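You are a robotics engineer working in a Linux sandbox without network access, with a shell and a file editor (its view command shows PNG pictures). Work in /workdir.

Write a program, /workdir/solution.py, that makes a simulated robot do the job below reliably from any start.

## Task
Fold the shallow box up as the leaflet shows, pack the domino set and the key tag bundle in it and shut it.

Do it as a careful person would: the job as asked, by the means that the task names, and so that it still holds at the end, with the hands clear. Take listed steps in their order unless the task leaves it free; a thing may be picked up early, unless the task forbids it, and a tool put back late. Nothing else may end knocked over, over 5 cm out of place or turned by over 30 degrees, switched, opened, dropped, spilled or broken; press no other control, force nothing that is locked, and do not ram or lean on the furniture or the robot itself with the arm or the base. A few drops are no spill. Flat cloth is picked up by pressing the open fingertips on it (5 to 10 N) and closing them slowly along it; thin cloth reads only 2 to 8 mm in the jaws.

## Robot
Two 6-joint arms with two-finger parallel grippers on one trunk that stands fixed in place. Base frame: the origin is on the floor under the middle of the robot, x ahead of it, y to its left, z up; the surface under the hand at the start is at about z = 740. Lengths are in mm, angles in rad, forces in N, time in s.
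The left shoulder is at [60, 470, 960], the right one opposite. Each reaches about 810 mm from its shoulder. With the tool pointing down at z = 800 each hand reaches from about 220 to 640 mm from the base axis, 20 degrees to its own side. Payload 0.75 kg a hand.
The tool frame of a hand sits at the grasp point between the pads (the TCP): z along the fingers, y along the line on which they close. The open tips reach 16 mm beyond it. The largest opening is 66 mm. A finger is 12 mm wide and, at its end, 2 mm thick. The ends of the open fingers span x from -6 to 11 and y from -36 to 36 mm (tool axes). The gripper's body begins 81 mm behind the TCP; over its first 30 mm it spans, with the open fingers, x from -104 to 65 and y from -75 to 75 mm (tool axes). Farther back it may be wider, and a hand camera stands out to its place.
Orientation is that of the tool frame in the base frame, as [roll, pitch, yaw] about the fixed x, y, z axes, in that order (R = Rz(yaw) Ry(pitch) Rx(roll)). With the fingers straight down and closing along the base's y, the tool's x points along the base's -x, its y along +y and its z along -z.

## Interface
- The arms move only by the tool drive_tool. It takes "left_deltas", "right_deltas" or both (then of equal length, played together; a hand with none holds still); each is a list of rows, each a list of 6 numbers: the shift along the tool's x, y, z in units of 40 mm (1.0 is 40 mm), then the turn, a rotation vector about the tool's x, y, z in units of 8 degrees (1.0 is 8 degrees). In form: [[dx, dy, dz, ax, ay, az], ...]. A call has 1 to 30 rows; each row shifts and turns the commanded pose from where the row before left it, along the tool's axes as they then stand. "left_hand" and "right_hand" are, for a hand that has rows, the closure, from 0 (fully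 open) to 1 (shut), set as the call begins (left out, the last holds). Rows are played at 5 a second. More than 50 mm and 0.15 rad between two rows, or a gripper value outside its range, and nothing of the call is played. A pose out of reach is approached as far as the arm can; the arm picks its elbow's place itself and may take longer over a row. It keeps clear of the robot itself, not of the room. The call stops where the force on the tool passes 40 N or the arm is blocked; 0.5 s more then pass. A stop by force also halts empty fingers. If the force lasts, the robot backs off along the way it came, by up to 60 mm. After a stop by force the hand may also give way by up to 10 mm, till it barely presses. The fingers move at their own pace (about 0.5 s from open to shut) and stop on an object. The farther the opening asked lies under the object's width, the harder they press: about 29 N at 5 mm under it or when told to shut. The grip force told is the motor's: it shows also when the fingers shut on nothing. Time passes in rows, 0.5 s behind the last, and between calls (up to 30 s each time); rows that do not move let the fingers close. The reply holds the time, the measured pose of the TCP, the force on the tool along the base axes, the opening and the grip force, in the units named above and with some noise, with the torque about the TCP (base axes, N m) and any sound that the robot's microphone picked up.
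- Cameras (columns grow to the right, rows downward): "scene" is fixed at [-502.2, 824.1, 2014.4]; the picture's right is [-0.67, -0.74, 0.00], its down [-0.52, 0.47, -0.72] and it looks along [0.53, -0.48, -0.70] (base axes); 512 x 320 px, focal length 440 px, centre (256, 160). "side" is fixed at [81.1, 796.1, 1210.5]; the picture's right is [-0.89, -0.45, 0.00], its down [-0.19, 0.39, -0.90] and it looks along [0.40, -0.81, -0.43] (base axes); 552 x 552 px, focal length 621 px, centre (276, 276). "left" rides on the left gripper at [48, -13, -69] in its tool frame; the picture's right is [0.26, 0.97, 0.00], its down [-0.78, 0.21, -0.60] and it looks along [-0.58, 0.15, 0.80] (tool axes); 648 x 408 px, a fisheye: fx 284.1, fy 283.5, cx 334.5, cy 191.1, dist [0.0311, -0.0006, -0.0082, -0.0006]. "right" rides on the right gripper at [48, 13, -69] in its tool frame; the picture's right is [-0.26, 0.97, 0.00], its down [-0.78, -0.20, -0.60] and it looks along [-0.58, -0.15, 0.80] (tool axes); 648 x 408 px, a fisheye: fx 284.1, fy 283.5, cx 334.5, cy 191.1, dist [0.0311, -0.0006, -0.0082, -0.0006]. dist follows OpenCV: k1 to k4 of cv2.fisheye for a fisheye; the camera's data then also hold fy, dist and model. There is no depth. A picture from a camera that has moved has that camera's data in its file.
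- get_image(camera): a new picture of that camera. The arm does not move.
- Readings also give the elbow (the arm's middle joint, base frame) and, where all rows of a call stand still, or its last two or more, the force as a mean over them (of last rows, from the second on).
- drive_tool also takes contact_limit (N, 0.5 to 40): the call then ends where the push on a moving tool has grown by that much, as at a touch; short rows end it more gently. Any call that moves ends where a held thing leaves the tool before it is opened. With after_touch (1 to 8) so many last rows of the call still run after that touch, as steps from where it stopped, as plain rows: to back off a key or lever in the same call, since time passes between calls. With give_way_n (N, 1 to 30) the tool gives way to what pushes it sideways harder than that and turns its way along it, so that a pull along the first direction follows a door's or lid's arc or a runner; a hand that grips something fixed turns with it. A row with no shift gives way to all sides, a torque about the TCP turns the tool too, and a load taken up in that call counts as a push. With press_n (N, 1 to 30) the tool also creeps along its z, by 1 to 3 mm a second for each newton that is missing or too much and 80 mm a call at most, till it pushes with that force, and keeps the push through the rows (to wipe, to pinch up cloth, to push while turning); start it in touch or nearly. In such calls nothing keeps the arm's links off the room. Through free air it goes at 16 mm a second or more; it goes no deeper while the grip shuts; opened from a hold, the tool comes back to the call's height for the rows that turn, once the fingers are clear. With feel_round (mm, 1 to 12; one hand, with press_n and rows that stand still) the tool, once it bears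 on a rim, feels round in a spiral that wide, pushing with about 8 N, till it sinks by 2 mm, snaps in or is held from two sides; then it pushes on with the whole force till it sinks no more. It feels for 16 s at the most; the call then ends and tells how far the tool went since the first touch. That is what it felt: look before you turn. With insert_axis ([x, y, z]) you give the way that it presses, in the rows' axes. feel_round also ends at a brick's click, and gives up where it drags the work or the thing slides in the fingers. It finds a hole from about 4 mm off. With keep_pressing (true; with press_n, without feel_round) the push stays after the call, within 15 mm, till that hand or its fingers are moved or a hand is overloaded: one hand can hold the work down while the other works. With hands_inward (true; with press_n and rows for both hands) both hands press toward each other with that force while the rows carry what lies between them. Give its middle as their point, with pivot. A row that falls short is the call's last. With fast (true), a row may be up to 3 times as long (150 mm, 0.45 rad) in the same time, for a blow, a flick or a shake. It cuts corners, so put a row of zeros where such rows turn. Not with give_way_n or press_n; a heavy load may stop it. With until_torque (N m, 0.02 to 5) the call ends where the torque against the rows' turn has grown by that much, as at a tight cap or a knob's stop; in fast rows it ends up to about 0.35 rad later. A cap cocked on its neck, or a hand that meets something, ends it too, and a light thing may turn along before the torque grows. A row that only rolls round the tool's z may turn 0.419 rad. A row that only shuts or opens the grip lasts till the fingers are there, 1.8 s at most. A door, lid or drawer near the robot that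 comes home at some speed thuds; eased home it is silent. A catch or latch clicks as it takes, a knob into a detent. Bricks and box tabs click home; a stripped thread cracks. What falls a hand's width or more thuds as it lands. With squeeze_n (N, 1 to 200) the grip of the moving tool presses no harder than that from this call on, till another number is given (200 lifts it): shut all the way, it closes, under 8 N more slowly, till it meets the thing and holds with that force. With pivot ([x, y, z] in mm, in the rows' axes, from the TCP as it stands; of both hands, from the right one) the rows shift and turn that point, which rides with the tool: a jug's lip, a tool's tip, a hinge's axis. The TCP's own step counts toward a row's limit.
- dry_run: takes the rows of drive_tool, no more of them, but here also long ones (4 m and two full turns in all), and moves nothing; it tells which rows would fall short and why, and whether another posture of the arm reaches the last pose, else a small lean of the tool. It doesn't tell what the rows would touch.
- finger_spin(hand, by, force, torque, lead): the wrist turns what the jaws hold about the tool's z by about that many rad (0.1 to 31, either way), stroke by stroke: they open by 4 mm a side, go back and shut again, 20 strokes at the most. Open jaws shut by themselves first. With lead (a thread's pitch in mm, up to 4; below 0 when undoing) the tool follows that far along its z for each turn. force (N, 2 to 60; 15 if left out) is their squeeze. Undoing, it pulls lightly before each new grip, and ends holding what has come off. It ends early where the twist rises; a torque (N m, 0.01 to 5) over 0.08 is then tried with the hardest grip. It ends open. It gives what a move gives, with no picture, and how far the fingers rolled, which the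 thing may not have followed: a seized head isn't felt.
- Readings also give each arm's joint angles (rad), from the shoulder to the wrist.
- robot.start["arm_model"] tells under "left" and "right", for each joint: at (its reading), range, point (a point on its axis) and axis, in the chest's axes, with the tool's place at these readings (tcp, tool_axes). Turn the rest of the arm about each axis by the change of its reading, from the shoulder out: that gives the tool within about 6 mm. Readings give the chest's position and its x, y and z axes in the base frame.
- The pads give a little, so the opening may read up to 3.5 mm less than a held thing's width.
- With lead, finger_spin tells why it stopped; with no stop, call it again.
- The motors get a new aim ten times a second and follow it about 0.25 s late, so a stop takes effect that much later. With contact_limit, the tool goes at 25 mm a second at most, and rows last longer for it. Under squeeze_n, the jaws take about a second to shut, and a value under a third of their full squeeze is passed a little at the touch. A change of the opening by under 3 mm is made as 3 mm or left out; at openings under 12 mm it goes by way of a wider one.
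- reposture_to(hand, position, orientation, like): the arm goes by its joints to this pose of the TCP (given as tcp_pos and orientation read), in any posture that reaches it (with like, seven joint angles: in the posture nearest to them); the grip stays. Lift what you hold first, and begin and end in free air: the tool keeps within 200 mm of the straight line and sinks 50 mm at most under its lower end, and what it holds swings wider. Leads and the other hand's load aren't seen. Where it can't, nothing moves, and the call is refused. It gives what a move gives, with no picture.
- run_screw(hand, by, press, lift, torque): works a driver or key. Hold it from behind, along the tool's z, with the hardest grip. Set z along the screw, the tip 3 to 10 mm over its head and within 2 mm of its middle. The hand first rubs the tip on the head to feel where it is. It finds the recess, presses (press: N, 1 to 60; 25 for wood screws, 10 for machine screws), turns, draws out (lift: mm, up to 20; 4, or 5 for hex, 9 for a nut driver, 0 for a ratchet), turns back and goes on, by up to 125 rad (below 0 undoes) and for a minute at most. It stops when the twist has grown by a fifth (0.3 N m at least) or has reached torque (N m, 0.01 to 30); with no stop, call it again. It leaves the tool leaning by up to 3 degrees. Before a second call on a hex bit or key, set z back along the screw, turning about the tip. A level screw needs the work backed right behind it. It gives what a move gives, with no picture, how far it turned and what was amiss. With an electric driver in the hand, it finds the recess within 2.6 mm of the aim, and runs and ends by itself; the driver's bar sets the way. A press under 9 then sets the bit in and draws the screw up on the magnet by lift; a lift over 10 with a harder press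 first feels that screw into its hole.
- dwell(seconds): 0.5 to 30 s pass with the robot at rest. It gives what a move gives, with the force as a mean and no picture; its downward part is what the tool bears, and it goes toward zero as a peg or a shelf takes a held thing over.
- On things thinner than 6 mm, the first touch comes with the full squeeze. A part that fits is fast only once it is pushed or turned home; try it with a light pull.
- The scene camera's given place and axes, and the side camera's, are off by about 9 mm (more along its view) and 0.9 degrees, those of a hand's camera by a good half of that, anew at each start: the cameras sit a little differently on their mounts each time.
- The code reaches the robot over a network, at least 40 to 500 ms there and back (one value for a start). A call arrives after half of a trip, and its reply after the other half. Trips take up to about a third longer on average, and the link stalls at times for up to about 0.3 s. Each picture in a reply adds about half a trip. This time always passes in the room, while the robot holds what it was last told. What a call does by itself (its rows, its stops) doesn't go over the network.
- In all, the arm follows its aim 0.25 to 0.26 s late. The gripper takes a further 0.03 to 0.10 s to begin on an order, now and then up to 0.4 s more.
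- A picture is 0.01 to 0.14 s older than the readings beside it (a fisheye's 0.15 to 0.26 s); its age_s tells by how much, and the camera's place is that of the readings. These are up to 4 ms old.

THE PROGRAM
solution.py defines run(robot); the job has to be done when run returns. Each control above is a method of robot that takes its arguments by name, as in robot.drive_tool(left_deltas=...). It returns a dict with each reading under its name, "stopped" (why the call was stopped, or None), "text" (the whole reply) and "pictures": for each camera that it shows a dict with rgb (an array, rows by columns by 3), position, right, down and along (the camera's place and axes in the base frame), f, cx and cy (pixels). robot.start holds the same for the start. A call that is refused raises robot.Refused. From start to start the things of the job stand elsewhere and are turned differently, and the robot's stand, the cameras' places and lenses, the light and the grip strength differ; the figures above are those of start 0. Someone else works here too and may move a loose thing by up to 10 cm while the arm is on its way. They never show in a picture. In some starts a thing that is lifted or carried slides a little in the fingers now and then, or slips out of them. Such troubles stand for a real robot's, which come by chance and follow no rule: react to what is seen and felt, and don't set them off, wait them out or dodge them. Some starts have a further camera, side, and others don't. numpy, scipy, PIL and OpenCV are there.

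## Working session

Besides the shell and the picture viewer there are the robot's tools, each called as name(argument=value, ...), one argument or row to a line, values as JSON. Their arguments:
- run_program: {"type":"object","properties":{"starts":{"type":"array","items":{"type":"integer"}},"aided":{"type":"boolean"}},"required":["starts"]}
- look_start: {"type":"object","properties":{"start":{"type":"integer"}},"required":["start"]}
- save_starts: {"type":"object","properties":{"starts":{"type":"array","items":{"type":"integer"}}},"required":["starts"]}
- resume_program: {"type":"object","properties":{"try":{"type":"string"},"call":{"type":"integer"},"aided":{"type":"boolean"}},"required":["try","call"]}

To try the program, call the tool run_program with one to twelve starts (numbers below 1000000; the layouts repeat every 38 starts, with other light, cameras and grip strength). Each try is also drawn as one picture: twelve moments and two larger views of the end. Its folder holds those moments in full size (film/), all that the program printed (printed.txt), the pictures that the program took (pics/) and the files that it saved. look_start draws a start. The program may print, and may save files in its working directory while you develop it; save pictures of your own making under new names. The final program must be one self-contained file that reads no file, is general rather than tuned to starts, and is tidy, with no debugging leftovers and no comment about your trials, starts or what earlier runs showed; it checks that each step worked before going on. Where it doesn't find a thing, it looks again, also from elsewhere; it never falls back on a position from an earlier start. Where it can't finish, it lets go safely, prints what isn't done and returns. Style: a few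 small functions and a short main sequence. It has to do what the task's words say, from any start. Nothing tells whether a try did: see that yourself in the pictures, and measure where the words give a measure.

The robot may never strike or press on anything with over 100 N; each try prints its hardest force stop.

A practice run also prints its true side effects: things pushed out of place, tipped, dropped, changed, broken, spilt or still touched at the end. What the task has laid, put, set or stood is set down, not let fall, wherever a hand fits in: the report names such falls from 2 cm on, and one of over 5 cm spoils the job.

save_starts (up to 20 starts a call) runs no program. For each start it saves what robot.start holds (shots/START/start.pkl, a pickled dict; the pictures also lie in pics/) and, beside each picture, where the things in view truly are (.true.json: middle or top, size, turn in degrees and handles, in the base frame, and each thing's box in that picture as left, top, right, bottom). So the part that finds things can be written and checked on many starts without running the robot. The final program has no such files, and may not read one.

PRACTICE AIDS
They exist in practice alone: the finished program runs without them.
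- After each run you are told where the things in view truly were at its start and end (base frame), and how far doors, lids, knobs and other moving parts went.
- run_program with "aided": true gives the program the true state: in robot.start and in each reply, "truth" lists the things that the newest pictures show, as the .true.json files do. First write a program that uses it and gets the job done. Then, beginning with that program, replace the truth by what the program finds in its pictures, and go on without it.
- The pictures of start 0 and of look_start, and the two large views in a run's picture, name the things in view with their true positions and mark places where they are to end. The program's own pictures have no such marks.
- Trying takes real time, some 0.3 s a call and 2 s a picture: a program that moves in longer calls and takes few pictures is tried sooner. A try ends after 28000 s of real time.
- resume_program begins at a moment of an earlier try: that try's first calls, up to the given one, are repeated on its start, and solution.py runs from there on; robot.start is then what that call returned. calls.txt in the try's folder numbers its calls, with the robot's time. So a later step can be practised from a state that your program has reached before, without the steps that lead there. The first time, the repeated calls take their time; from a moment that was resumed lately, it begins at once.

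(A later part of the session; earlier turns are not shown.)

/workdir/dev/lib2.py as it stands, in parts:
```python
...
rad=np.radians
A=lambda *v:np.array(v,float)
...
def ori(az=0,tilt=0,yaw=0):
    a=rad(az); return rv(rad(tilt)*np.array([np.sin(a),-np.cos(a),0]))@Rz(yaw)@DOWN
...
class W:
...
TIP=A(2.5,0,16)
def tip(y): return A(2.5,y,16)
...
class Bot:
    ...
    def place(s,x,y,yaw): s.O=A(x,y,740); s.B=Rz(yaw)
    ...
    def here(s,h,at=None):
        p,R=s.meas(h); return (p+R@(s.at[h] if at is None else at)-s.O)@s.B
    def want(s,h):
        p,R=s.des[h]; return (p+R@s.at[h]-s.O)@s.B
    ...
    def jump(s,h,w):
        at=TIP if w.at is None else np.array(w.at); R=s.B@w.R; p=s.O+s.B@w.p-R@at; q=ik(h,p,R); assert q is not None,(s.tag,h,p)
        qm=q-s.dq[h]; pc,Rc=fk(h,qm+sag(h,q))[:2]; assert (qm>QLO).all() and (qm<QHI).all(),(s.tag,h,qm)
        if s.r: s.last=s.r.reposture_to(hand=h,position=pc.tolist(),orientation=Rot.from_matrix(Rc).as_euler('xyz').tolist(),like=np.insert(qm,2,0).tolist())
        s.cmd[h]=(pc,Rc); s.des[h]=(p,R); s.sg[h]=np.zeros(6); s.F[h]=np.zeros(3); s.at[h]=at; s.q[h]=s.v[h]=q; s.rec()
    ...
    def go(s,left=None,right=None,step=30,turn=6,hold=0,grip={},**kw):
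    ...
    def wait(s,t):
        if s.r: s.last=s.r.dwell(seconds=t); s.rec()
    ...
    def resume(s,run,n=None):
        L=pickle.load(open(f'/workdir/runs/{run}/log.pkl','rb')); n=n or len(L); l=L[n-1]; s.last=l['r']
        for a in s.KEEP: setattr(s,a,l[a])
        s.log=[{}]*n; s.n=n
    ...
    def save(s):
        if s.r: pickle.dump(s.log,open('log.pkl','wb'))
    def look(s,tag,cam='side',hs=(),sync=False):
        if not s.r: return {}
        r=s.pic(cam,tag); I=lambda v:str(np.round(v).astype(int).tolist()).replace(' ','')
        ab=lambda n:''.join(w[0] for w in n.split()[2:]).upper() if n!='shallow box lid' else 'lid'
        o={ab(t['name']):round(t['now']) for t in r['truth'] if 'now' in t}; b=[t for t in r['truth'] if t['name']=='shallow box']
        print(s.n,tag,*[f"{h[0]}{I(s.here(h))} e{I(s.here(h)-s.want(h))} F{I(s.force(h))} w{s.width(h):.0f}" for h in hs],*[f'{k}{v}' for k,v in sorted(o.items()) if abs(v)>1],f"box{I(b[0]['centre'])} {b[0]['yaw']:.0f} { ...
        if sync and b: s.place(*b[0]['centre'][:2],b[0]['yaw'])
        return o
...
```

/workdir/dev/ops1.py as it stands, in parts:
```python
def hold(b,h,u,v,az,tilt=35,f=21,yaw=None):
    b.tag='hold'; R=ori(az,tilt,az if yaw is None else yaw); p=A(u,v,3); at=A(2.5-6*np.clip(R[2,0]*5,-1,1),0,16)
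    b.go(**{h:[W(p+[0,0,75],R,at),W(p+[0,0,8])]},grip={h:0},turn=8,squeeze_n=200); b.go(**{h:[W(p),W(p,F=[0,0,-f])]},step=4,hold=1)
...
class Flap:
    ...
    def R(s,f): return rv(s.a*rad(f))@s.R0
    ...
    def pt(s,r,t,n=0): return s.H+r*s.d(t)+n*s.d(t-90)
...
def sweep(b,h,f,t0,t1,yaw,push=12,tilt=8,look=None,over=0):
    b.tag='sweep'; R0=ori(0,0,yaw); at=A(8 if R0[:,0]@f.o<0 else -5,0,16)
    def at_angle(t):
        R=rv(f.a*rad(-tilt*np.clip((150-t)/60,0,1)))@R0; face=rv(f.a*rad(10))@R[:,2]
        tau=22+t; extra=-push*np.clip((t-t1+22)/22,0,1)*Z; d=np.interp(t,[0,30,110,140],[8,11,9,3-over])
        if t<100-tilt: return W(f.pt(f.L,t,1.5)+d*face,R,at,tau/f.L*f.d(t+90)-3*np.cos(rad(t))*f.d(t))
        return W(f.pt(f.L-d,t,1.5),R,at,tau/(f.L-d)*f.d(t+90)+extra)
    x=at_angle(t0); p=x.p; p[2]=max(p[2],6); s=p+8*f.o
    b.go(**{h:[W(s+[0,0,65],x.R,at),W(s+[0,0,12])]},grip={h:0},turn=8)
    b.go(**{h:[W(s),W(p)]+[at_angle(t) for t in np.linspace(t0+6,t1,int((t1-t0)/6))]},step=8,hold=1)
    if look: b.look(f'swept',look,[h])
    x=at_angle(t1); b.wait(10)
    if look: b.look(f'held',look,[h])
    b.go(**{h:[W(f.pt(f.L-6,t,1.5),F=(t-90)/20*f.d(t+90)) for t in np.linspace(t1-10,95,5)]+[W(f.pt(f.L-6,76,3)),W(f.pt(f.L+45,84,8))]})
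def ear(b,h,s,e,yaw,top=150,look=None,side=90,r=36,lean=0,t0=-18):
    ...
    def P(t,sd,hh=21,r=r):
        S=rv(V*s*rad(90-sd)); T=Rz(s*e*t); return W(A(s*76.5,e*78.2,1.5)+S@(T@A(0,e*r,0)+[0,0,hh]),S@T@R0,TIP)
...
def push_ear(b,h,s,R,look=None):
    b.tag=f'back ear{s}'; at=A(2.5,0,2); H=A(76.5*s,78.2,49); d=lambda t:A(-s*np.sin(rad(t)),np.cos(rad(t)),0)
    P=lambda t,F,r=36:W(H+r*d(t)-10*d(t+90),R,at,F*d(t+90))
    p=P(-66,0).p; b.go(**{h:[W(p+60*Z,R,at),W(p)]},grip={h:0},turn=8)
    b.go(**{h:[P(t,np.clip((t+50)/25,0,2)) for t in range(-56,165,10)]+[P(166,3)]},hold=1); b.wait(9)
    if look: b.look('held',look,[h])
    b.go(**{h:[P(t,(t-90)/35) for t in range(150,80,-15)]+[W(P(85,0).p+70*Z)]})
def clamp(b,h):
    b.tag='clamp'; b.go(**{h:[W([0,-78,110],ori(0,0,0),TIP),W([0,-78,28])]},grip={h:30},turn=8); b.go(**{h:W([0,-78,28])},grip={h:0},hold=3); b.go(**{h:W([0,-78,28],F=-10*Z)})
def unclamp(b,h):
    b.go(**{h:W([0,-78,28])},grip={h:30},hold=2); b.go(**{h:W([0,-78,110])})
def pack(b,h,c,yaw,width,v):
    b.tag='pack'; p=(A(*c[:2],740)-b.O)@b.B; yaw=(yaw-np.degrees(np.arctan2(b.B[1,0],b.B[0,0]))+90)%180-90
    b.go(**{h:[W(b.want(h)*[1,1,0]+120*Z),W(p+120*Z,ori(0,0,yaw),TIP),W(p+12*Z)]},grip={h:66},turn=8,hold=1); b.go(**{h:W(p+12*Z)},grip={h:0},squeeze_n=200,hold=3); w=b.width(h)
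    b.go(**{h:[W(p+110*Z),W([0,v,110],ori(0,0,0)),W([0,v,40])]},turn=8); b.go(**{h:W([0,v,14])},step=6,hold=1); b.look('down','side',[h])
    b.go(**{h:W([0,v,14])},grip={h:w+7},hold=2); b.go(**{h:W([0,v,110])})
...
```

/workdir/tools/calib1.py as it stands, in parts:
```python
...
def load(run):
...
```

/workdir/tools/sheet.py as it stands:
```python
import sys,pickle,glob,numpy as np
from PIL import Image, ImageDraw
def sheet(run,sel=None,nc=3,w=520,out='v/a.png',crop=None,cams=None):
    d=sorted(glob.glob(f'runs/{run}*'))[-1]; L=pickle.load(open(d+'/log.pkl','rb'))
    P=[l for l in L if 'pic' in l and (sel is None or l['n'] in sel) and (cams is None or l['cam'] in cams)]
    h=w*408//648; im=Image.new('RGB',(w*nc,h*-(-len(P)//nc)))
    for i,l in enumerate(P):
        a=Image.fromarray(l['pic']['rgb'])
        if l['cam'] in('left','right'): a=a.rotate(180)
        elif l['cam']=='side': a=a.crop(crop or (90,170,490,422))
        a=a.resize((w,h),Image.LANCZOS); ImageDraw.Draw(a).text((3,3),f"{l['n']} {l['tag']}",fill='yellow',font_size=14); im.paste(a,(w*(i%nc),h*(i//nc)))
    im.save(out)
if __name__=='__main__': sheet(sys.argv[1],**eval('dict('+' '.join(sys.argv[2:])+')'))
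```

View /workdir/v/a.png

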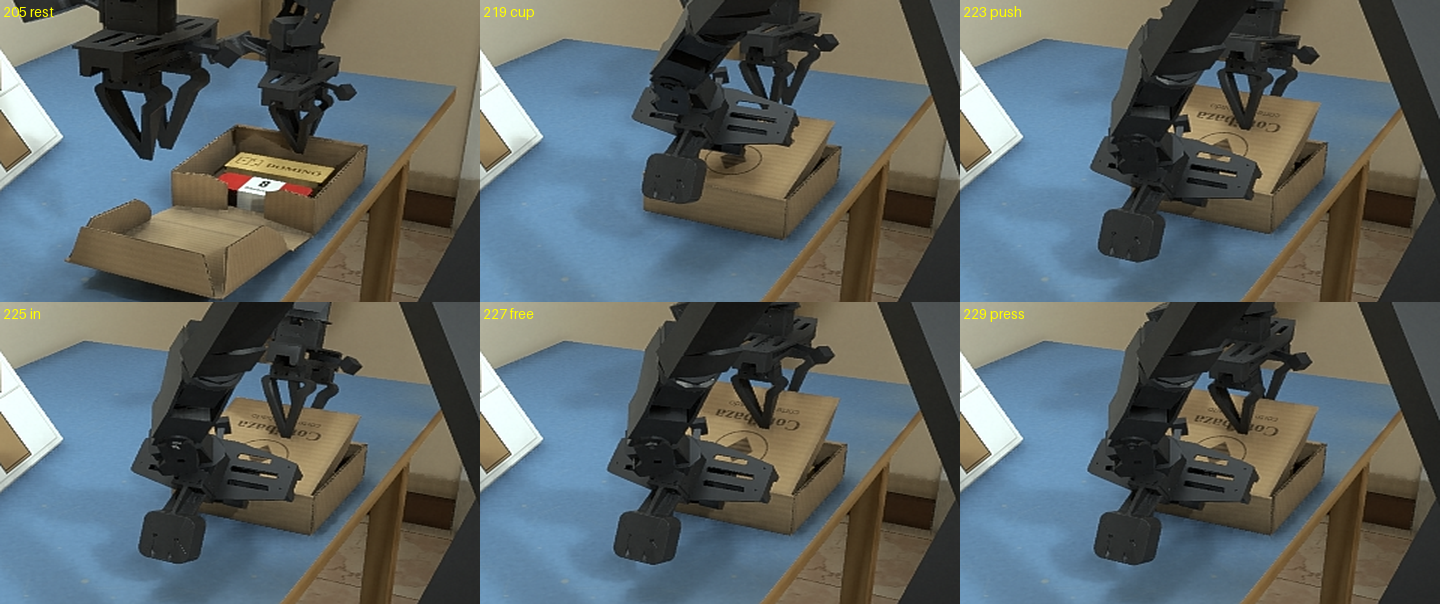

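```bash
cd /workdir
cat >> dev/ops1.py <<'E'
def close_lid(b,h,g):
    f=Flap((0,81.6),V,203,0); L=lambda t,*hs:b.look(t,'side',hs or [h]); P=lambda t,phi=66,r=18,lead=0:W(f.pt(203,t)+r*f.d(t+phi+lead),f.R(t+phi-90+lead),TIP)
    b.go(**{h:[P(0,r=100),P(0)]},grip={h:36},turn=8); b.go(**{h:P(0)},grip={h:0},hold=2); L('pinch')
    b.go(**{h:[P(t,lead=t/8) for t in range(4,49,4)]}); b.wait(6); L('lifted')
    b.go(**{h:[P(t,lead=t/8) for t in (40,33,27,20,14)]}); b.go(**{h:[P(14,lead=2),P(14,lead=2),P(14,r=70,lead=2)]},grip={h:30}); L('rest')
    f=Flap((0,81.6),V,203,90); R=f.R(-42); face=f.R(-42+16)[:,2]; at=A(-5,0,16) if R[:,0]@V>0 else A(8,0,16)
    def E(t):
        d=np.interp(t,[7,50,70],[20,22,35]); k=np.clip((t-60)/10,0,1); edge=f.pt(202,t)+d*face; deep=f.pt(202-d,t,1.5)
        return W(edge+k*(deep-edge),R,at,.7*f.d(t+90)-1.0*np.cos(rad(t))*f.d(t))
    p=E(12).p; b.go(**{h:[W(b.want(h)+[0,40,10]),W(p+[0,50,60],R,at),W(p+[0,35,0])]},grip={h:0},turn=8)
    b.go(**{h:[E(t) for t in range(12,61,3)]}); L('60')
    b.go(**{g:W([0,-78,28])},grip={g:30},hold=2); b.go(**{g:[W([0,-78,70]),W([0,-125,70],ori(90,30,0))]})
    b.go(**{g:[W([0,-110,20]),W([0,-87,20])]},grip={g:0})
    b.go(**{h:[E(t) for t in range(63,91,3)]})
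    lid=Flap((0,81.6),V,152.8,0); lid.H=A(0,81.6,51.7); P=lambda t,r=117,F=.7:W(lid.pt(r,90+t,1.5),R,at,F*117/r*lid.d(180+t*.6+20))
    b.go(**{h:[P(t) for t in range(5,26,5)]+[P(t,117-(t-25)*1.3) for t in range(30,66,5)]}); b.go(**{g:[W([0,-135,30]),W([0,-140,110])]}); L('65')
    w=58; upper,lower=(tip(s*lid.sg*w/2) for s in (1,-1))
    def cup(eps,phi,out=0,dv=0):
        C=lid.pt(152.8,180-eps); p2=C+24*lid.d(180-eps+phi)+(1.5+out)*lid.d(90-eps+phi)
        dep=(lid.pt(0,180-eps,1.5)-p2)@lid.d(90-eps); tilt=np.degrees(np.arcsin(dep/w))-eps
        return W(p2+dv*V,lid.R(tilt),lower,-.4*Z)
    x=cup(20,64,out=8)
    b.go(**{g:[W(x.p+[0,0,35],x.R,lower),x]},grip={g:w}); L('cup',h,g)
    b.go(**{h:[W(P(65,65).p+[0,10,20]),W([0,105,70]),W([0,100,32]),W([0,85,32])]}); L('back',h,g)
    b.go(**{h:W([0,84,32],F=-1.8*V),g:[cup(20,75,dv=1),cup(19,92,dv=3),cup(18,106,dv=5)]},step=3,hold=1); dv=5
    for i in range(6 if b.r else 0):
        e=b.here(h)[1]-83.1+cup(18,106).p[1]-b.here(g)[1]; L(f'push {e:.1f}',h,g)
        if e<1.2: break
        dv+=1.5*e; b.go(**{g:cup(18,106,dv=dv)},step=3,hold=1)
    b.go(**{g:[cup(14,106,dv=dv),cup(11,105,dv=dv)]},step=3,hold=1); L('in',h,g)
    b.go(**{h:W([0,84,32],F=-.5*V),g:W(lid.pt(124,170,1.5),None,upper,-.5*Z)},step=4); L('free',h,g)
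    b.go(**{g:[W(lid.pt(124,180,1.5),F=-2*Z),W(lid.pt(124,180,1.5),F=-9*Z)]},step=4,hold=2); L('press',g); b.wait(8); L('held',g)
    b.go(**{h:[W([0,95,35]),W([0,200,150])],g:[W(lid.pt(124,180,8)),W([0,-60,120]),W([0,-150,150])]}); L('rest'); b.wait(20); L('end')
E
python - <<'E'
s=open('/workdir/dev/ops1.py').read()
s=s.replace("tau=22+t; extra","tau=(22+t)*(1 if t1>140 else .5); extra")
open('/workdir/dev/ops1.py','w').write(s)
E
cat > dev/e35.py <<'E'
def run(robot):
    b=Bot(robot); b.resume('051_start0',136)
    try:
        p=b.want('left'); b.go(left=[W(p),W(p+[0,30,60]),W([0,260,120],ori(0,0,0))]); 
        hold(b,'right',0,160,90,40,yaw=0)
        for s in (1,-1): sweep(b,'left',Flap((72*s,245),s*U,41.3,90),18,163,0,tilt=0 if s>0 else 8)
        b.look('rest',sync=True)
        b.jump('left',W([0,300,110],ori(0,0,90)))
        sweep(b,'left',Flap((0,284.6),V,40.4,0),17,108,90,tilt=20,push=0,look='side'); b.look('rest',sync=True)
        p=b.want('right'); b.go(right=[W(p),W(p+[0,-40,70]),W([0,-78,110],ori(0,0,0),TIP)],grip={'right':40})
        b.go(right=W([0,-78,25])); b.go(right=W([0,-78,25]),grip={'right':0},hold=3); b.go(right=W([0,-78,25],F=-10*Z))
        for s in (1,-1): push_ear(b,'left',s,ori(-55,18,90))
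        b.look('rest',sync=True)
        b.go(left=W([0,200,150],ori(0,0,0)))
        b.place(400,-35,0); b.go(right=W([0,-78,25],ori(0,0,0),F=-2*Z),step=8,hold=1); unclamp(b,'right'); b.look('moved',sync=True)
        pack(b,'right',(440,-317),-164,45,-24); b.go(right=W([0,-200,120]))
        pack(b,'left',(505,373),163,40,34); b.go(left=W([0,250,120])); b.look('packed',sync=True)
        clamp(b,'right'); close_lid(b,'left','right')
    finally: b.save()
if __name__=='__main__': run(None)
E
sed -i 's/W(f.pt(f.L-6,76,3)),W(f.pt(f.L+45,84,8))/W(f.pt(f.L-6,min(76,t1*.5),3)),W(f.pt(f.L+45,min(84,t1*.55),8))/' dev/ops1.py
cat dev/kin.py dev/lib2.py dev/ops1.py dev/e35.py > solution.py; python solution.py
```

```text
! back ear1 {'l joint': (0.12, array([0.8, 1.1, 0.7, 0.1, 1.1, 2.3]))}
! pack {'l joint': (0.14, array([0.9, 1.1, 0.8, -0, 1.3, 0.9]))}
! pack {'l joint': (0.14, array([0.9, 1.1, 0.8, -0, 1.3, 0.9]))}
```

resume_program(
  try="051_start0",
  call=136,
  aided=true,
)

```text
start 0: the program ran to its end; ended at 551 s after 97 calls; force stops 0; side effects: none; picture: runs/057_start0/film.png
truly, at the start (base frame, mm): shallow box middle [425.0, 19.0, 741.0], turned -1.0 degrees; domino set middle [440.0, -317.0, 753.0], turned -164.0 degrees; shallow box inside top [425.0, 21.0, 743.0], turned -1.0 degrees; key tag bundle middle [505.0, 373.0, 752.0], turned 163.0 degrees; shallow box left front ear middle [321.0, -86.0, 741.0], turned to -0.0 degrees (shut 90.0, open 0.0); shallow box front wall middle [423.0, -87.0, 741.0], turned to -0.0 degrees (shut 90.0, open 0.0); shallow box wall top middle [422.0, -116.0, 741.0], turned to -0.0 degrees (shut 90.0, open 0.0); shallow box inner wall middle [421.0, -144.0, 741.0], turned to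 0.0 degrees (shut 90.0, open 0.0); shallow box left side middle [323.0, 22.0, 741.0], turned to -0.0 degrees (shut 90.0, open 0.0); shallow box right front ear middle [524.0, -90.0, 741.0], turned to -0.0 degrees (shut 90.0, open 0.0); shallow box left back ear middle [326.0, 128.0, 741.0], turned to 0.0 degrees (shut 90.0, open 0.0); shallow box right side middle [527.0, 17.0, 741.0], turned to -0.0 degrees (shut 90.0, open 0.0); shallow box back wall middle [427.0, 126.0, 741.0], turned to -0.0 degrees (shut 90.0, open 0.0); shallow box left lid wing middle [339.0, 233.0, 741.0], turned to 0.0 degrees (shut 90.0, open 0.0); shallow box lid middle [430.0, 228.0, 741.0], turned to 0.0 degrees (shut 90.0, open 0.0); shallow box right back ear middle [529.0, 123.0, 741.0], turned to 0.0 degrees (shut 90.0, open 0.0)
truly, at the end (base frame, mm): shallow box middle [403.0, -44.0, 741.0], turned 0.0 degrees; domino set middle [402.0, -68.0, 756.0], turned -180.0 degrees; shallow box inside top [403.0, -42.0, 743.0], turned 0.0 degrees; shallow box wall top middle [403.0, -122.0, 792.0], turned to 87.6 degrees (shut 90.0, open 0.0); shallow box front wall middle [403.0, -125.0, 767.0], turned to 89.4 degrees (shut 90.0, open 0.0); shallow box inner wall middle [403.0, -118.0, 767.0], turned to 91.6 degrees (shut 90.0, open 0.0); shallow box left front ear middle [355.0, -122.0, 767.0], turned to 89.6 degrees (shut 90.0, open 0.0); shallow box lid flap middle [403.0, -114.0, 764.0], turned to 85.1 degrees (shut 90.0, open 0.0); shallow box back wall middle [402.0, 39.0, 767.0], turned to 87.8 degrees (shut 90.0, open 0.0); shallow box left back ear middle [354.0, 34.0, 767.0], turned to 91.6 degrees (shut 90.0, open 0.0); shallow box lid middle [403.0, -37.0, 788.0], turned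 to 94.6 degrees (shut 90.0, open 0.0); shallow box left lid wing middle [335.0, -39.0, 769.0], turned to 102.6 degrees (shut 90.0, open 0.0); shallow box left side middle [326.0, -44.0, 767.0], turned to 89.9 degrees (shut 90.0, open 0.0); shallow box right side middle [479.0, -43.0, 767.0], turned to 89.7 degrees (shut 90.0, open 0.0); leaflet middle [749.0, 144.0, 873.0], turned -80.0 degrees
truly, parts that move: shallow box left front ear turns from 90 (shut) to 0 (open) degrees: -0 at the start, -0 to 89.6 on the way, 89.6 at the end; shallow box front wall turns from 90 (shut) to 0 (open) degrees: -0 at the start, -0 to 90 on the way, 89.4 at the end; shallow box wall top turns from 90 (shut) to 0 (open) degrees: -0 at the start, -0 to 89.2 on the way, 87.6 at the end; shallow box inner wall turns from 90 (shut) to 0 (open) degrees: 0 at the start, 0 to 92.1 on the way, 91.6 at the end; shallow box left side turns from 90 (shut) to 0 (open) degrees: -0 at the start, -0 to 90 on the way, 89.9 at the end; shallow box right front ear turns from 90 (shut) to 0 (open) degrees: -0 at the start, -0 to 89.6 on the way, 89.6 at the end; shallow box left back ear turns from 90 (shut) to 0 (open) degrees: 0 at the start, -44.9 to 172 on the way, 91.6 at the end; shallow box right side turns from 90 (shut) to 0 (open) degrees: -0 at the start, -0 to 90 on the way, 89.7 at the end
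89 IW91 LBE103 LFE90 LLW103 LS90 RBE103 RLW103 RS89 WT88 box[399,-37,742] 0 0
187 down l[-1,31,18] e[-1,-3,4] F[0,-1,0] w40 FW89 IW91 LBE103 LFE90 LLW103 LS90 RBE103 RLW103 RS89 WT88 box[399,-37,741] 0 0
191 packed FW89 IW91 LBE103 LF66 LFE90 LLW103 LS90 RBE103 RLW103 WT88 box[399,-37,741] 0 0
197 pinch l[1,294,17] e[1,2,-1] F[-2,3,1] w2 FW90 IW92 LBE103 LF67 LFE90 LLW103 LS90 RBE103 RLW103 RS89 WT88 box[399,-35,741] 0 0
200 lifted l[0,209,168] e[0,0,0] F[-1,2,1] w2 BW39 FW90 IW92 LBE103 LF68 LFE90 LLW103 LS90 RLW103 RS89 WT88 lid13 box[399,-35,742] 0 0
203 rest l[0,287,119] e[0,-1,-1] F[1,1,-2] w30 FW90 IW92 LBE103 LF66 LFE90 LLW103 LS90 RFE90 RLW103 RS89 WT88 box[399,-35,741] 0 0
206 60 l[-1,169,150] e[-1,-1,-1] F[-3,2,0] w0 BW53 FW90 IW92 LBE103 LF66 LFE90 LLW103 LS90 RLW103 RS89 WT89 lid11 box[399,-35,742] 0 0
213 65 l[0,21,84] e[0,-2,4] F[1,-1,2] w0 BW87 FW89 IW92 LBE96 LF36 LFE90 LLW103 LS90 RLW103 RS89 WT88 lid70 box[403,-35,741] 0 0
215 cup l[0,22,82] e[0,-1,2] F[0,0,1] w0 r[0,-86,97] e[0,0,3] F[0,0,1] w58 BW88 FW89 IW92 LBE96 LF42 LFE90 LLW103 LS90 RLW103 RS89 WT88 lid72 box[403,-35,741] 0 0
217 back l[0,86,34] e[0,1,2] F[-2,2,1] w0 r[0,-86,96] e[0,0,2] F[-1,-2,1] w58 BW90 FW89 IW92 LBE96 LF43 LFE90 LLW103 LS90 RLW103 RS89 WT88 lid70 box[403,-36,741] 0 0
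219 push 3.0 l[2,84,33] e[2,0,1] F[-2,5,0] w0 r[5,-68,76] e[5,-7,1] F[-3,-6,2] w59 BW87 FW89 IW92 LBE96 LF99 LFE90 LLW103 LS90 RLW103 RS89 WT88 lid76 box[405,-39,741] 1 0
221 push -1.0 l[1,84,33] e[1,0,1] F[-3,5,0] w0 r[5,-64,75] e[5,-8,0] F[-3,-6,1] w59 BW86 FW89 IW92 LBE94 LF109 LFE90 LLW103 LS90 RLW103 RS89 WT88 lid76 box[405,-40,741] 1 0
223 in l[1,84,32] e[1,0,0] F[-2,3,1] w0 r[5,-65,55] e[5,-7,-1] F[3,0,0] w59 BW87 FW89 IW92 LBE92 LF112 LFE90 LLW103 LS90 RLW103 RS89 WT88 lid83 box[405,-40,741] 1 0
225 free l[1,83,33] e[1,-1,1] F[-1,0,1] w0 r[-1,-39,75] e[-1,1,0] F[2,3,0] w58 BW87 FW89 IW92 LBE92 LF92 LFE90 LLW103 LS90 RLW103 RS89 WT88 lid83 box[403,-43,741] 0 0
227 press r[-2,-45,48] e[-2,-2,-6] F[1,2,11] w59 BW89 FW89 IW92 LBE92 LF87 LFE90 LLW103 LS90 RLW103 RS90 WT88 lid93 box[403,-43,741] 0 0
229 held r[-2,-45,47] e[-2,-3,-6] F[1,2,9] w59 BW89 FW89 IW92 LBE92 LF87 LFE90 LLW103 LS90 RLW103 RS90 WT88 lid93 box[403,-43,741] 0 0
231 rest l[-2,201,149] e[-2,1,-1] F[2,-2,0] w0 BW88 FW89 IW92 LBE92 LF85 LFE90 LLW103 LS90 RLW103 RS90 WT88 lid95 box[403,-44,741] 0 0
233 end l[-3,202,152] e[-3,2,2] F[0,-1,0] w0 BW88 FW89 IW92 LBE92 LF85 LFE90 LLW103 LS90 RLW103 RS90 WT88 lid95 box[403,-44,741] 0 0
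```

```bash
cd /workdir; head -8 runs/057_start0/printed.txt; python tools/sheet.py 057 'sel=[213,221,233],w=520,nc=3,crop=(170,190,430,380)'
```

```text
148 rest FW89 IW90 LBE-45 LF17 LLW103 LS90 RBE-45 RLW103 RS90 WT89 box[400,-74,742] -2 0
152 swept l[0,275,32] e[0,-1,0] F[-3,4,1] w0 FW89 IW90 LBE-45 LF111 LLW103 LS90 RBE-45 RLW103 RS90 WT89 box[398,-74,742] -3 0
154 held l[0,273,33] e[0,-3,1] F[-1,2,2] w0 FW89 IW90 LBE-45 LF113 LLW103 LS90 RBE-45 RLW103 RS90 WT89 box[398,-74,742] -3 0
156 rest FW89 IW90 LBE-45 LF66 LLW103 LS90 RBE-45 RLW103 RS90 WT89 box[398,-74,742] -3 0
169 rest FW90 IW91 LBE103 LFE90 LLW103 LS90 RBE103 RLW103 RS89 WT89 box[397,-73,742] -3 0
174 moved FW89 IW91 LBE103 LFE90 LLW103 LS90 RBE103 RLW103 RS89 WT88 box[399,-37,742] 0 0
179 down r[-1,-24,15] e[-1,0,1] F[-1,0,0] w44 FW89 IW91 LBE103 LFE90 LLW103 LS90 RBE103 RLW103 RS89 WT88 box[399,-37,742] 0 0
187 down l[-1,31,18] e[-1,-3,4] F[0,-1,0] w40 FW89 IW91 LBE103 LFE90 LLW103 LS90 RBE103 RLW103 RS89 WT88 box[399,-37,741] 0 0
```

View /workdir/v/a.png

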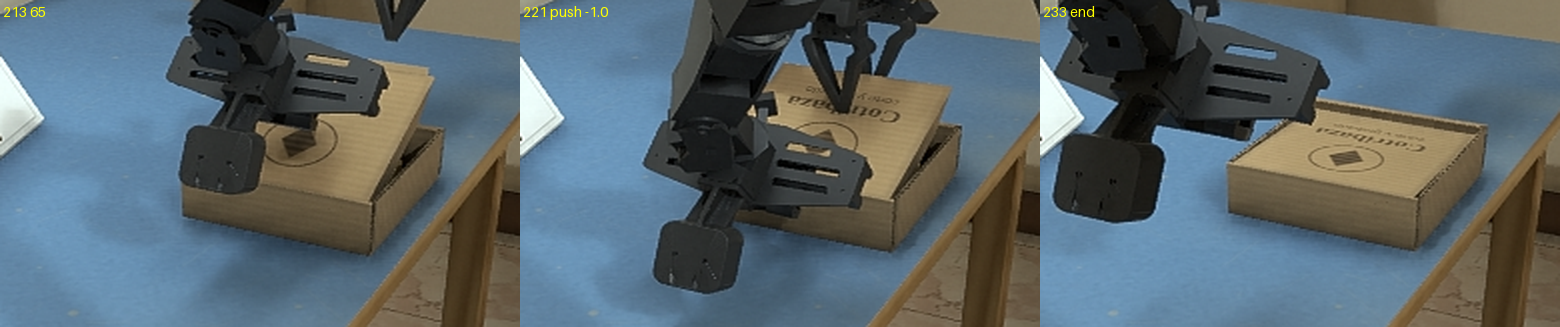

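```bash
cd /workdir
cat tools/templ.py tools/calib4.py; cat tools/tips.py; ls tools; cat runs/025_start0/solution.py | tail -30; cat start0/pics/000_left.json | head -c 900
```

```text
import sys; sys.path.insert(0,'dev'); sys.path.insert(0,'tools')
from cam import *
import pickle
from scipy.optimize import least_squares
from scipy.ndimage import map_coordinates as mc
from geom import truth
# half outline segments (u>=0), outward normal to the right of direction
H=[((0,-186),(25,-186)),((28,-189),(54,-189)),((58,-186),(70,-186)),((70,-186),(72,-140)),((79,-137),(115,-137)),((115,-137),(125,-118)),((125,-118),(125,-80)),((127,-78),(127,78)),((125,80),(125,116)),((125,116),(115,134.5)),((115,134.5),(82,134.5)),
((94,151),(110,182)),((110.5,185),(110.5,261)),((110.5,261),(74,275)),((67,286),(53,325)),((53,325),(0,325))]
S=np.array([s for s in H]+[((-b[0],b[1]),(-a[0],a[1])) for a,b in H],float)
P=[];N=[]
for a,b in S:
    l=np.linalg.norm(b-a); t=(b-a)/l
    for s in np.arange(2,l-1.9,3): P.append(a+t*s); N.append([t[1],-t[0]])
P=np.array(P);N=np.array(N)
def fit(p,c,yaw):
    pos,R=campose(p); Rb=Rot.from_euler('z',yaw,degrees=True).as_matrix()
    X=np.c_[P,P[:,0]*0+2.7]@Rb.T+[*c[:2],740]; Nn=np.c_[N,N[:,0]*0]@Rb.T
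    rgb=p['rgb'].astype('f4'); F=(rgb[...,0]-rgb[...,2])/(rgb.sum(2)+30); V=rgb.max(2)
    x=np.zeros(6)
    def pr(x,X): return proj(p,(X-pos-x[:3])@(Rot.from_rotvec(x[3:]/200).as_matrix()@R))
    for rng in (30,20,12,8,5,3,3):
        q=pr(x,X); n=pr(x,X+Nn)-q; n/=np.linalg.norm(n,axis=1)[:,None]
        t=np.arange(-rng-3,rng+3.1,.5); s=q[:,None]+n[:,None]*t[:,None]
        f=mc(F,[s[...,1],s[...,0]],order=1); v=mc(V,[s[...,1],s[...,0]],order=1)
        g=(f[:,:-12]-f[:,12:])*(f[:,:-12]>.1)*(f[:,12:]<-.03)*(np.minimum(v[:,:-12],v[:,12:])>70)*(1+(f[:,5:-7]-f[:,7:-5])*10)
        k=g.argmax(1); ok=g.max(1)>0.15; m=q+n*t[6:-6][k][:,None]
        if ok.sum()<30: return None
        r=least_squares(lambda x:np.r_[((pr(x,X[ok])-m[ok])*n[ok]).sum(1),x/20],x,loss='cauchy',f_scale=rng/5); x=r.x
    return x,(pos+x[:3],Rot.from_rotvec(x[3:]/200).as_matrix()@R),ok.sum(),np.median(abs(r.fun))
if __name__=='__main__':
  acc=[]
  L=pickle.load(open('runs/004_start0/log.pkl','rb'))
  for l in L:
    if 'pic' in l and l['cam']!='side' and l['n'] not in(25,27):
        r=fit(l['pic'],(425,19),-1.2)
        if r is None: continue
        pos,R=campose(l['pic']); tcp=np.array(l['r'][l['cam']+'_tcp_pos']); dR=Rot.from_rotvec(r[0][3:]/200).as_matrix()
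        print(l['n'],l['cam'],r[0][:3].round(1),np.degrees(r[0][3:]/200).round(1),r[2],round(r[3],2),'tcp err',(r[1][0]+dR@(tcp-pos)-tcp).round(1))
        if l['n'] in (11,13,15,23,30,34,42,32): acc.append(rect(l['pic'],r[1],(425,19),-1.2,z=742.7,lim=(-140,140,-200,340),k=3.5))
  A=np.array(acc+[a[::-1] for a in acc]).astype('f4'); A[A.max(-1)<75]=np.nan
  im=np.nan_to_num(np.nanmedian(A,0)).astype('u1')[430:].copy()
  for a,b in S: cv2.line(im,(int((a[1]+200)*3.5),int((a[0]+140)*3.5)-430),(int((b[1]+200)*3.5),int((b[0]+140)*3.5)-430),(255,0,0),1)
  cv2.imwrite('v/a.png',im[...,::-1])
import sys; sys.path.insert(0,'tools')
from calib2 import *
def res(v,ps): return ((proj(v['p'],(v['X']-ps[0])@ps[1])-v['m'])*v['n']).sum(1)
G=pickle.load(open('v/cal3.pkl','rb')); G2={}
for (r,h),(W,x,E) in G.items():
    c,yaw,_=D[r]; Rb=Rot.from_euler('z',yaw,degrees=True).as_matrix(); X=P@Rb.T+c; W=[]
    for l in pickle.load(open(f'runs/{r}/log.pkl','rb')):
        if l.get('cam')==h:
            v=dict(q=joints(l['r'],h),p={k:a for k,a in l['pic'].items() if k!='rgb'}); ok,m,n=measure(l['pic'],pose(h,v,x),X,N@Rb.T,7)
            if ok.sum()>40: W.append(dict(v,X=X[ok],m=m[ok],n=n[ok],i=np.nonzero(ok)[0]))
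    for n in (12,20):
        sig=np.r_[[3]*6,[4]*3,[.5]*3,[1]*8][:n]; y0=np.r_[x,0,0,0][:n]
        y0=least_squares(lambda x:np.concatenate([res(v,pose(h,v,x)) for v in W]+[x/sig*3]),y0,loss='soft_l1').x; E=[]
        for v in W:
            ps=pose(h,v,y0); t=fk(h,v['q'])[0]; k=abs(res(v,ps))<5
            g=least_squares(lambda y:np.r_[res(v,(t+rv(y[3:]/57.3)@(ps[0]-t)+y[:3],rv(y[3:]/57.3)@ps[1]))[k],y/[1,1,1,.3,.3,.3]],np.zeros(6),loss='soft_l1',f_scale=.5); E.append(g.x)
        print(r[4:],h[0],len(W),y0.round(1),'rms',np.sqrt(np.mean(np.square(E),0)).round(1),'px',np.percentile([np.median(abs(res(v,pose(h,v,y0)))) for v in W],[50,90,100]).round(1))
    G2[r,h]=(W,y0,np.array(E))
pickle.dump(G2,open('v/cal4.pkl','wb'))
import sys,pickle,glob
exec(open('/workdir/dev/kin.py').read()); exec(open('/workdir/dev/lib2.py').read())
d=sorted(glob.glob(f'/workdir/runs/{sys.argv[1]}*'))[-1]; L=pickle.load(open(d+'/log.pkl','rb')); h=sys.argv[2]; a,c=int(sys.argv[3]),int(sys.argv[4])
dq=Bot(None).dq
for l in L:
    if l and a<=l['n']<=c and 'pic' not in l:
        r=l['r']; p,R=fk(h,joints(r,h)+dq[h])[:2]; w=r[h+'_width']; T=lambda y:((p+R@tip(y)-l['O'])@l['B']).round(1); Rd=l['des'][h][1]
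        print(l['n'],round(r['t'],1),T(w/2+1),T(-w/2-1),'err',np.degrees(lg(R@Rd.T)@l['B']).round(1),'F',(np.array(r[h+'_force'])@l['B']).round(),'T',(np.array(r[h+'_ft_torque'])@l['B']).round(2),w,r[h+'_grip_force'])
calib1.py
calib2.py
calib3.py
calib4.py
fitbody.py
geom.py
ls_starts.py
plot.py
sheet.py
templ.py
templ2.py
tips.py
topview.py
        s.log.append(dict(n=s.n,**{a:dict(getattr(s,a)) for a in('cmd','des','sg','F','at','q','v')},r={k:v for k,v in s.last.items() if k not in('pictures','arm_model')},**k))
    def resume(s,run,n):
        l=pickle.load(open(f'/workdir/runs/{run}/log.pkl','rb'))[n-1]; s.last=l['r']
        for a in('cmd','des','sg','F','at','q','v'): setattr(s,a,l[a])
        s.log=[{}]*n; s.n=n
    def pic(s,cam,tag=''):
        r=s.r.get_image(camera=cam); s.rec(pic=r['pictures'][cam],cam=cam,tag=tag,truth=r.get('truth')); return r
    def save(s): pickle.dump(s.log,open('log.pkl','wb'))
    def look(s,tag,cam='side',hs=('right',)):
        r=s.pic(cam,tag); print(s.n,tag,*[f"{h[0]}{s.here(h).round()} e{(s.here(h)-s.want(h)).round()} F{np.round(s.last[h+'_force'])}" for h in hs],angles(r))
def angles(r):
    ab=lambda n:''.join(w[0] for w in n.split()[2:]).upper() if n!='shallow box lid' else 'lid'
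    o={ab(t['name']):round(t['now']) for t in r['truth'] if 'now' in t}
    b=[t for t in r['truth'] if t['name']=='shallow box']
    return ' '.join(f'{k}{v}' for k,v in sorted(o.items()) if abs(v)>0)+(f" box{np.array(b[0]['centre'],int)} {b[0]['yaw']:.0f} {b[0]['tilt']}" if b else '')
np.set_printoptions(suppress=True,formatter={'float':lambda v:f'{v:g}'})
def run(robot):
    b=Bot(robot); rng=np.random.default_rng(1)
    try:
        t=[t for t in robot.start['truth'] if t['name']=='shallow box'][0]; b.rec(box=t)
        for h,o in(('right','left'),('left','right')):
            s=SIDE[h]; b.jump(o,W([330,-s*480,930],ori(0,0,0))); b.jump(h,W([400,s*100,900],ori(0,0,0))); n=0
            while n<26:
                R=ori(rng.uniform(-180,180),rng.uniform(0,45),s*rng.uniform(-120,120)); p=np.array([rng.uniform(350,500),t['centre'][1]+rng.uniform(-120,120),rng.uniform(800,870)])
                q=ik(h,p-R@TIP,R)
                if q is None or (q<QLO+.1).any() or (q>QHI-.1).any() or q[4]<.35 or abs(q[3])>2 or abs(q-b.q[h]).max()>2: continue
                try: b.jump(h,W(p,R))
                except robot.Refused: continue
                n+=1; b.last=robot.dwell(seconds=.5); b.pic(h)
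    finally: b.save()
{"position": [278.5, 119.6, 1126.6], "right": [-0.2553, 0.9668, 0.0122], "down": [0.7796, 0.1983, 0.5939], "along": [0.5718, 0.1611, -0.8044], "f": 284.1, "cx": 334.5, "cy": 191.1, "fy": 283.5, "dist": [0.0311, -0.0006, -0.0082, -0.0006], "model": "fisheye", "age_s": 0.237}
```

```bash
cd /workdir; cat tools/calib2.py | head -50; cat tools/topview.py; python - <<'E'
import pickle,numpy as np
from PIL import Image
im=Image.new('RGB',(1536,960))
for i,s in enumerate([1,5,9,12,13,17,22,29,33]):
    d=pickle.load(open(f'shots/{s}/start.pkl','rb')); im.paste(Image.fromarray(d['pictures']['scene']['rgb']),(512*(i%3),320*(i//3)))
im.save('v/a.png')
E
```

```text
import sys; sys.path.insert(0,'tools')
from calib1 import *
D=pickle.load(open('v/cal.pkl','rb'))
rv=lambda v:Rot.from_rotvec(v).as_matrix()
MT={'left':([48,-13,-69],rv(np.radians([-31.19,-23.98,72.37]))),'right':([48,13,-69],rv(np.radians([-25.71,-33.4,100.83])))}
def grav(h,q):
    t,R,o,ax=fk(h,q); lev=lambda j,p:np.cross(p-o[j],[0,0,-1])@ax[j]
    return np.array([(0.75*lev(j,o[3]+R[:,2]*90-R[:,0]*10)+(j<3)*0.7*lev(j,(o[2]+o[3])/2)+(j<2)*0.8*lev(j,(o[1]+o[2])/2))*0.0098 for j in range(6)])
def pose(h,v,x):
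    g=v.setdefault('g',grav(h,v['q'])); dq=x[:6].copy()
    if len(x)>12: dq[1:]+=x[12:17]*g[1:]
    if len(x)>17: dq[3:]+=x[17:20]*np.tanh(g[3:]/.02)
    t,R=fk(h,v['q']+np.radians(dq))[:2]; return t+R@(MT[h][0]+x[6:9]),R@rv(np.radians(x[9:12]))@MT[h][1]
if __name__=='__main__':
 for r,(c,yaw,V) in D.items():
    Rb=Rot.from_euler('z',yaw,degrees=True).as_matrix(); X=P@Rb.T+c
    for h in ('left','right'):
        W=[v for v in V if v['h']==h]
        def res(v,ps): return ((proj(v['p'],(X[v['i']]-ps[0])@ps[1])-v['m'])*v['n']).sum(1)
        for n in (12,17,20):
            sig=np.r_[[3]*6,[4]*3,[.5]*3,[1]*8][:n]
            f=least_squares(lambda x:np.concatenate([res(v,pose(h,v,x)) for v in W]+[x/sig*3]),np.zeros(n),loss='soft_l1'); x=f.x
            E=[]
            for v in W:
                ps=pose(h,v,x); t=fk(h,v['q'])[0]
                g=least_squares(lambda y:np.r_[res(v,(t+rv(y[3:]/57.3)@(ps[0]-t)+y[:3],rv(y[3:]/57.3)@ps[1])),y/10],np.zeros(6),loss='soft_l1'); E.append(np.r_[g.x,np.median(abs(g.fun))])
            print(r[4:],h[0],x.round(1),'px',np.median(abs(f.fun)).round(2),'view sd',np.sqrt(np.mean(np.square(E),0)).round(1))
import sys; sys.path.insert(0,'tools')
from templ import *
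ims=[]
for s in range(38):
    th=truth(s); d=pickle.load(open(f'shots/{s}/start.pkl','rb')); c=th['shallow box']['centre']; yaw=th['shallow box']['yaw']
    best=None
    for cam in ('side','scene'):
        r=fit(d['pictures'][cam],c,yaw)
        if r and (best is None or r[2]>best[1][2]): best=(cam,r)
    cam,r=best if best else ('scene',(0,campose(d['pictures']['scene'])))
    a=rect(d['pictures'][cam],r[1],(0,0),0,z=740,lim=(200,800,-550,550),k=.28)[::-1,::-1].copy()
    for x in (300,350,650): cv2.line(a,(0,int((800-x)*.28)),(400,int((800-x)*.28)),(255,255,0) if x!=350 else (0,255,0),1)
    cv2.putText(a,str(s),(2,12),0,.45,(255,255,255),1); ims.append(a)
ims+=[ims[0]*0]*2
cv2.imwrite('v/a.png',np.vstack([np.hstack(ims[i:i+5]) for i in range(0,40,5)])[...,::-1])
```

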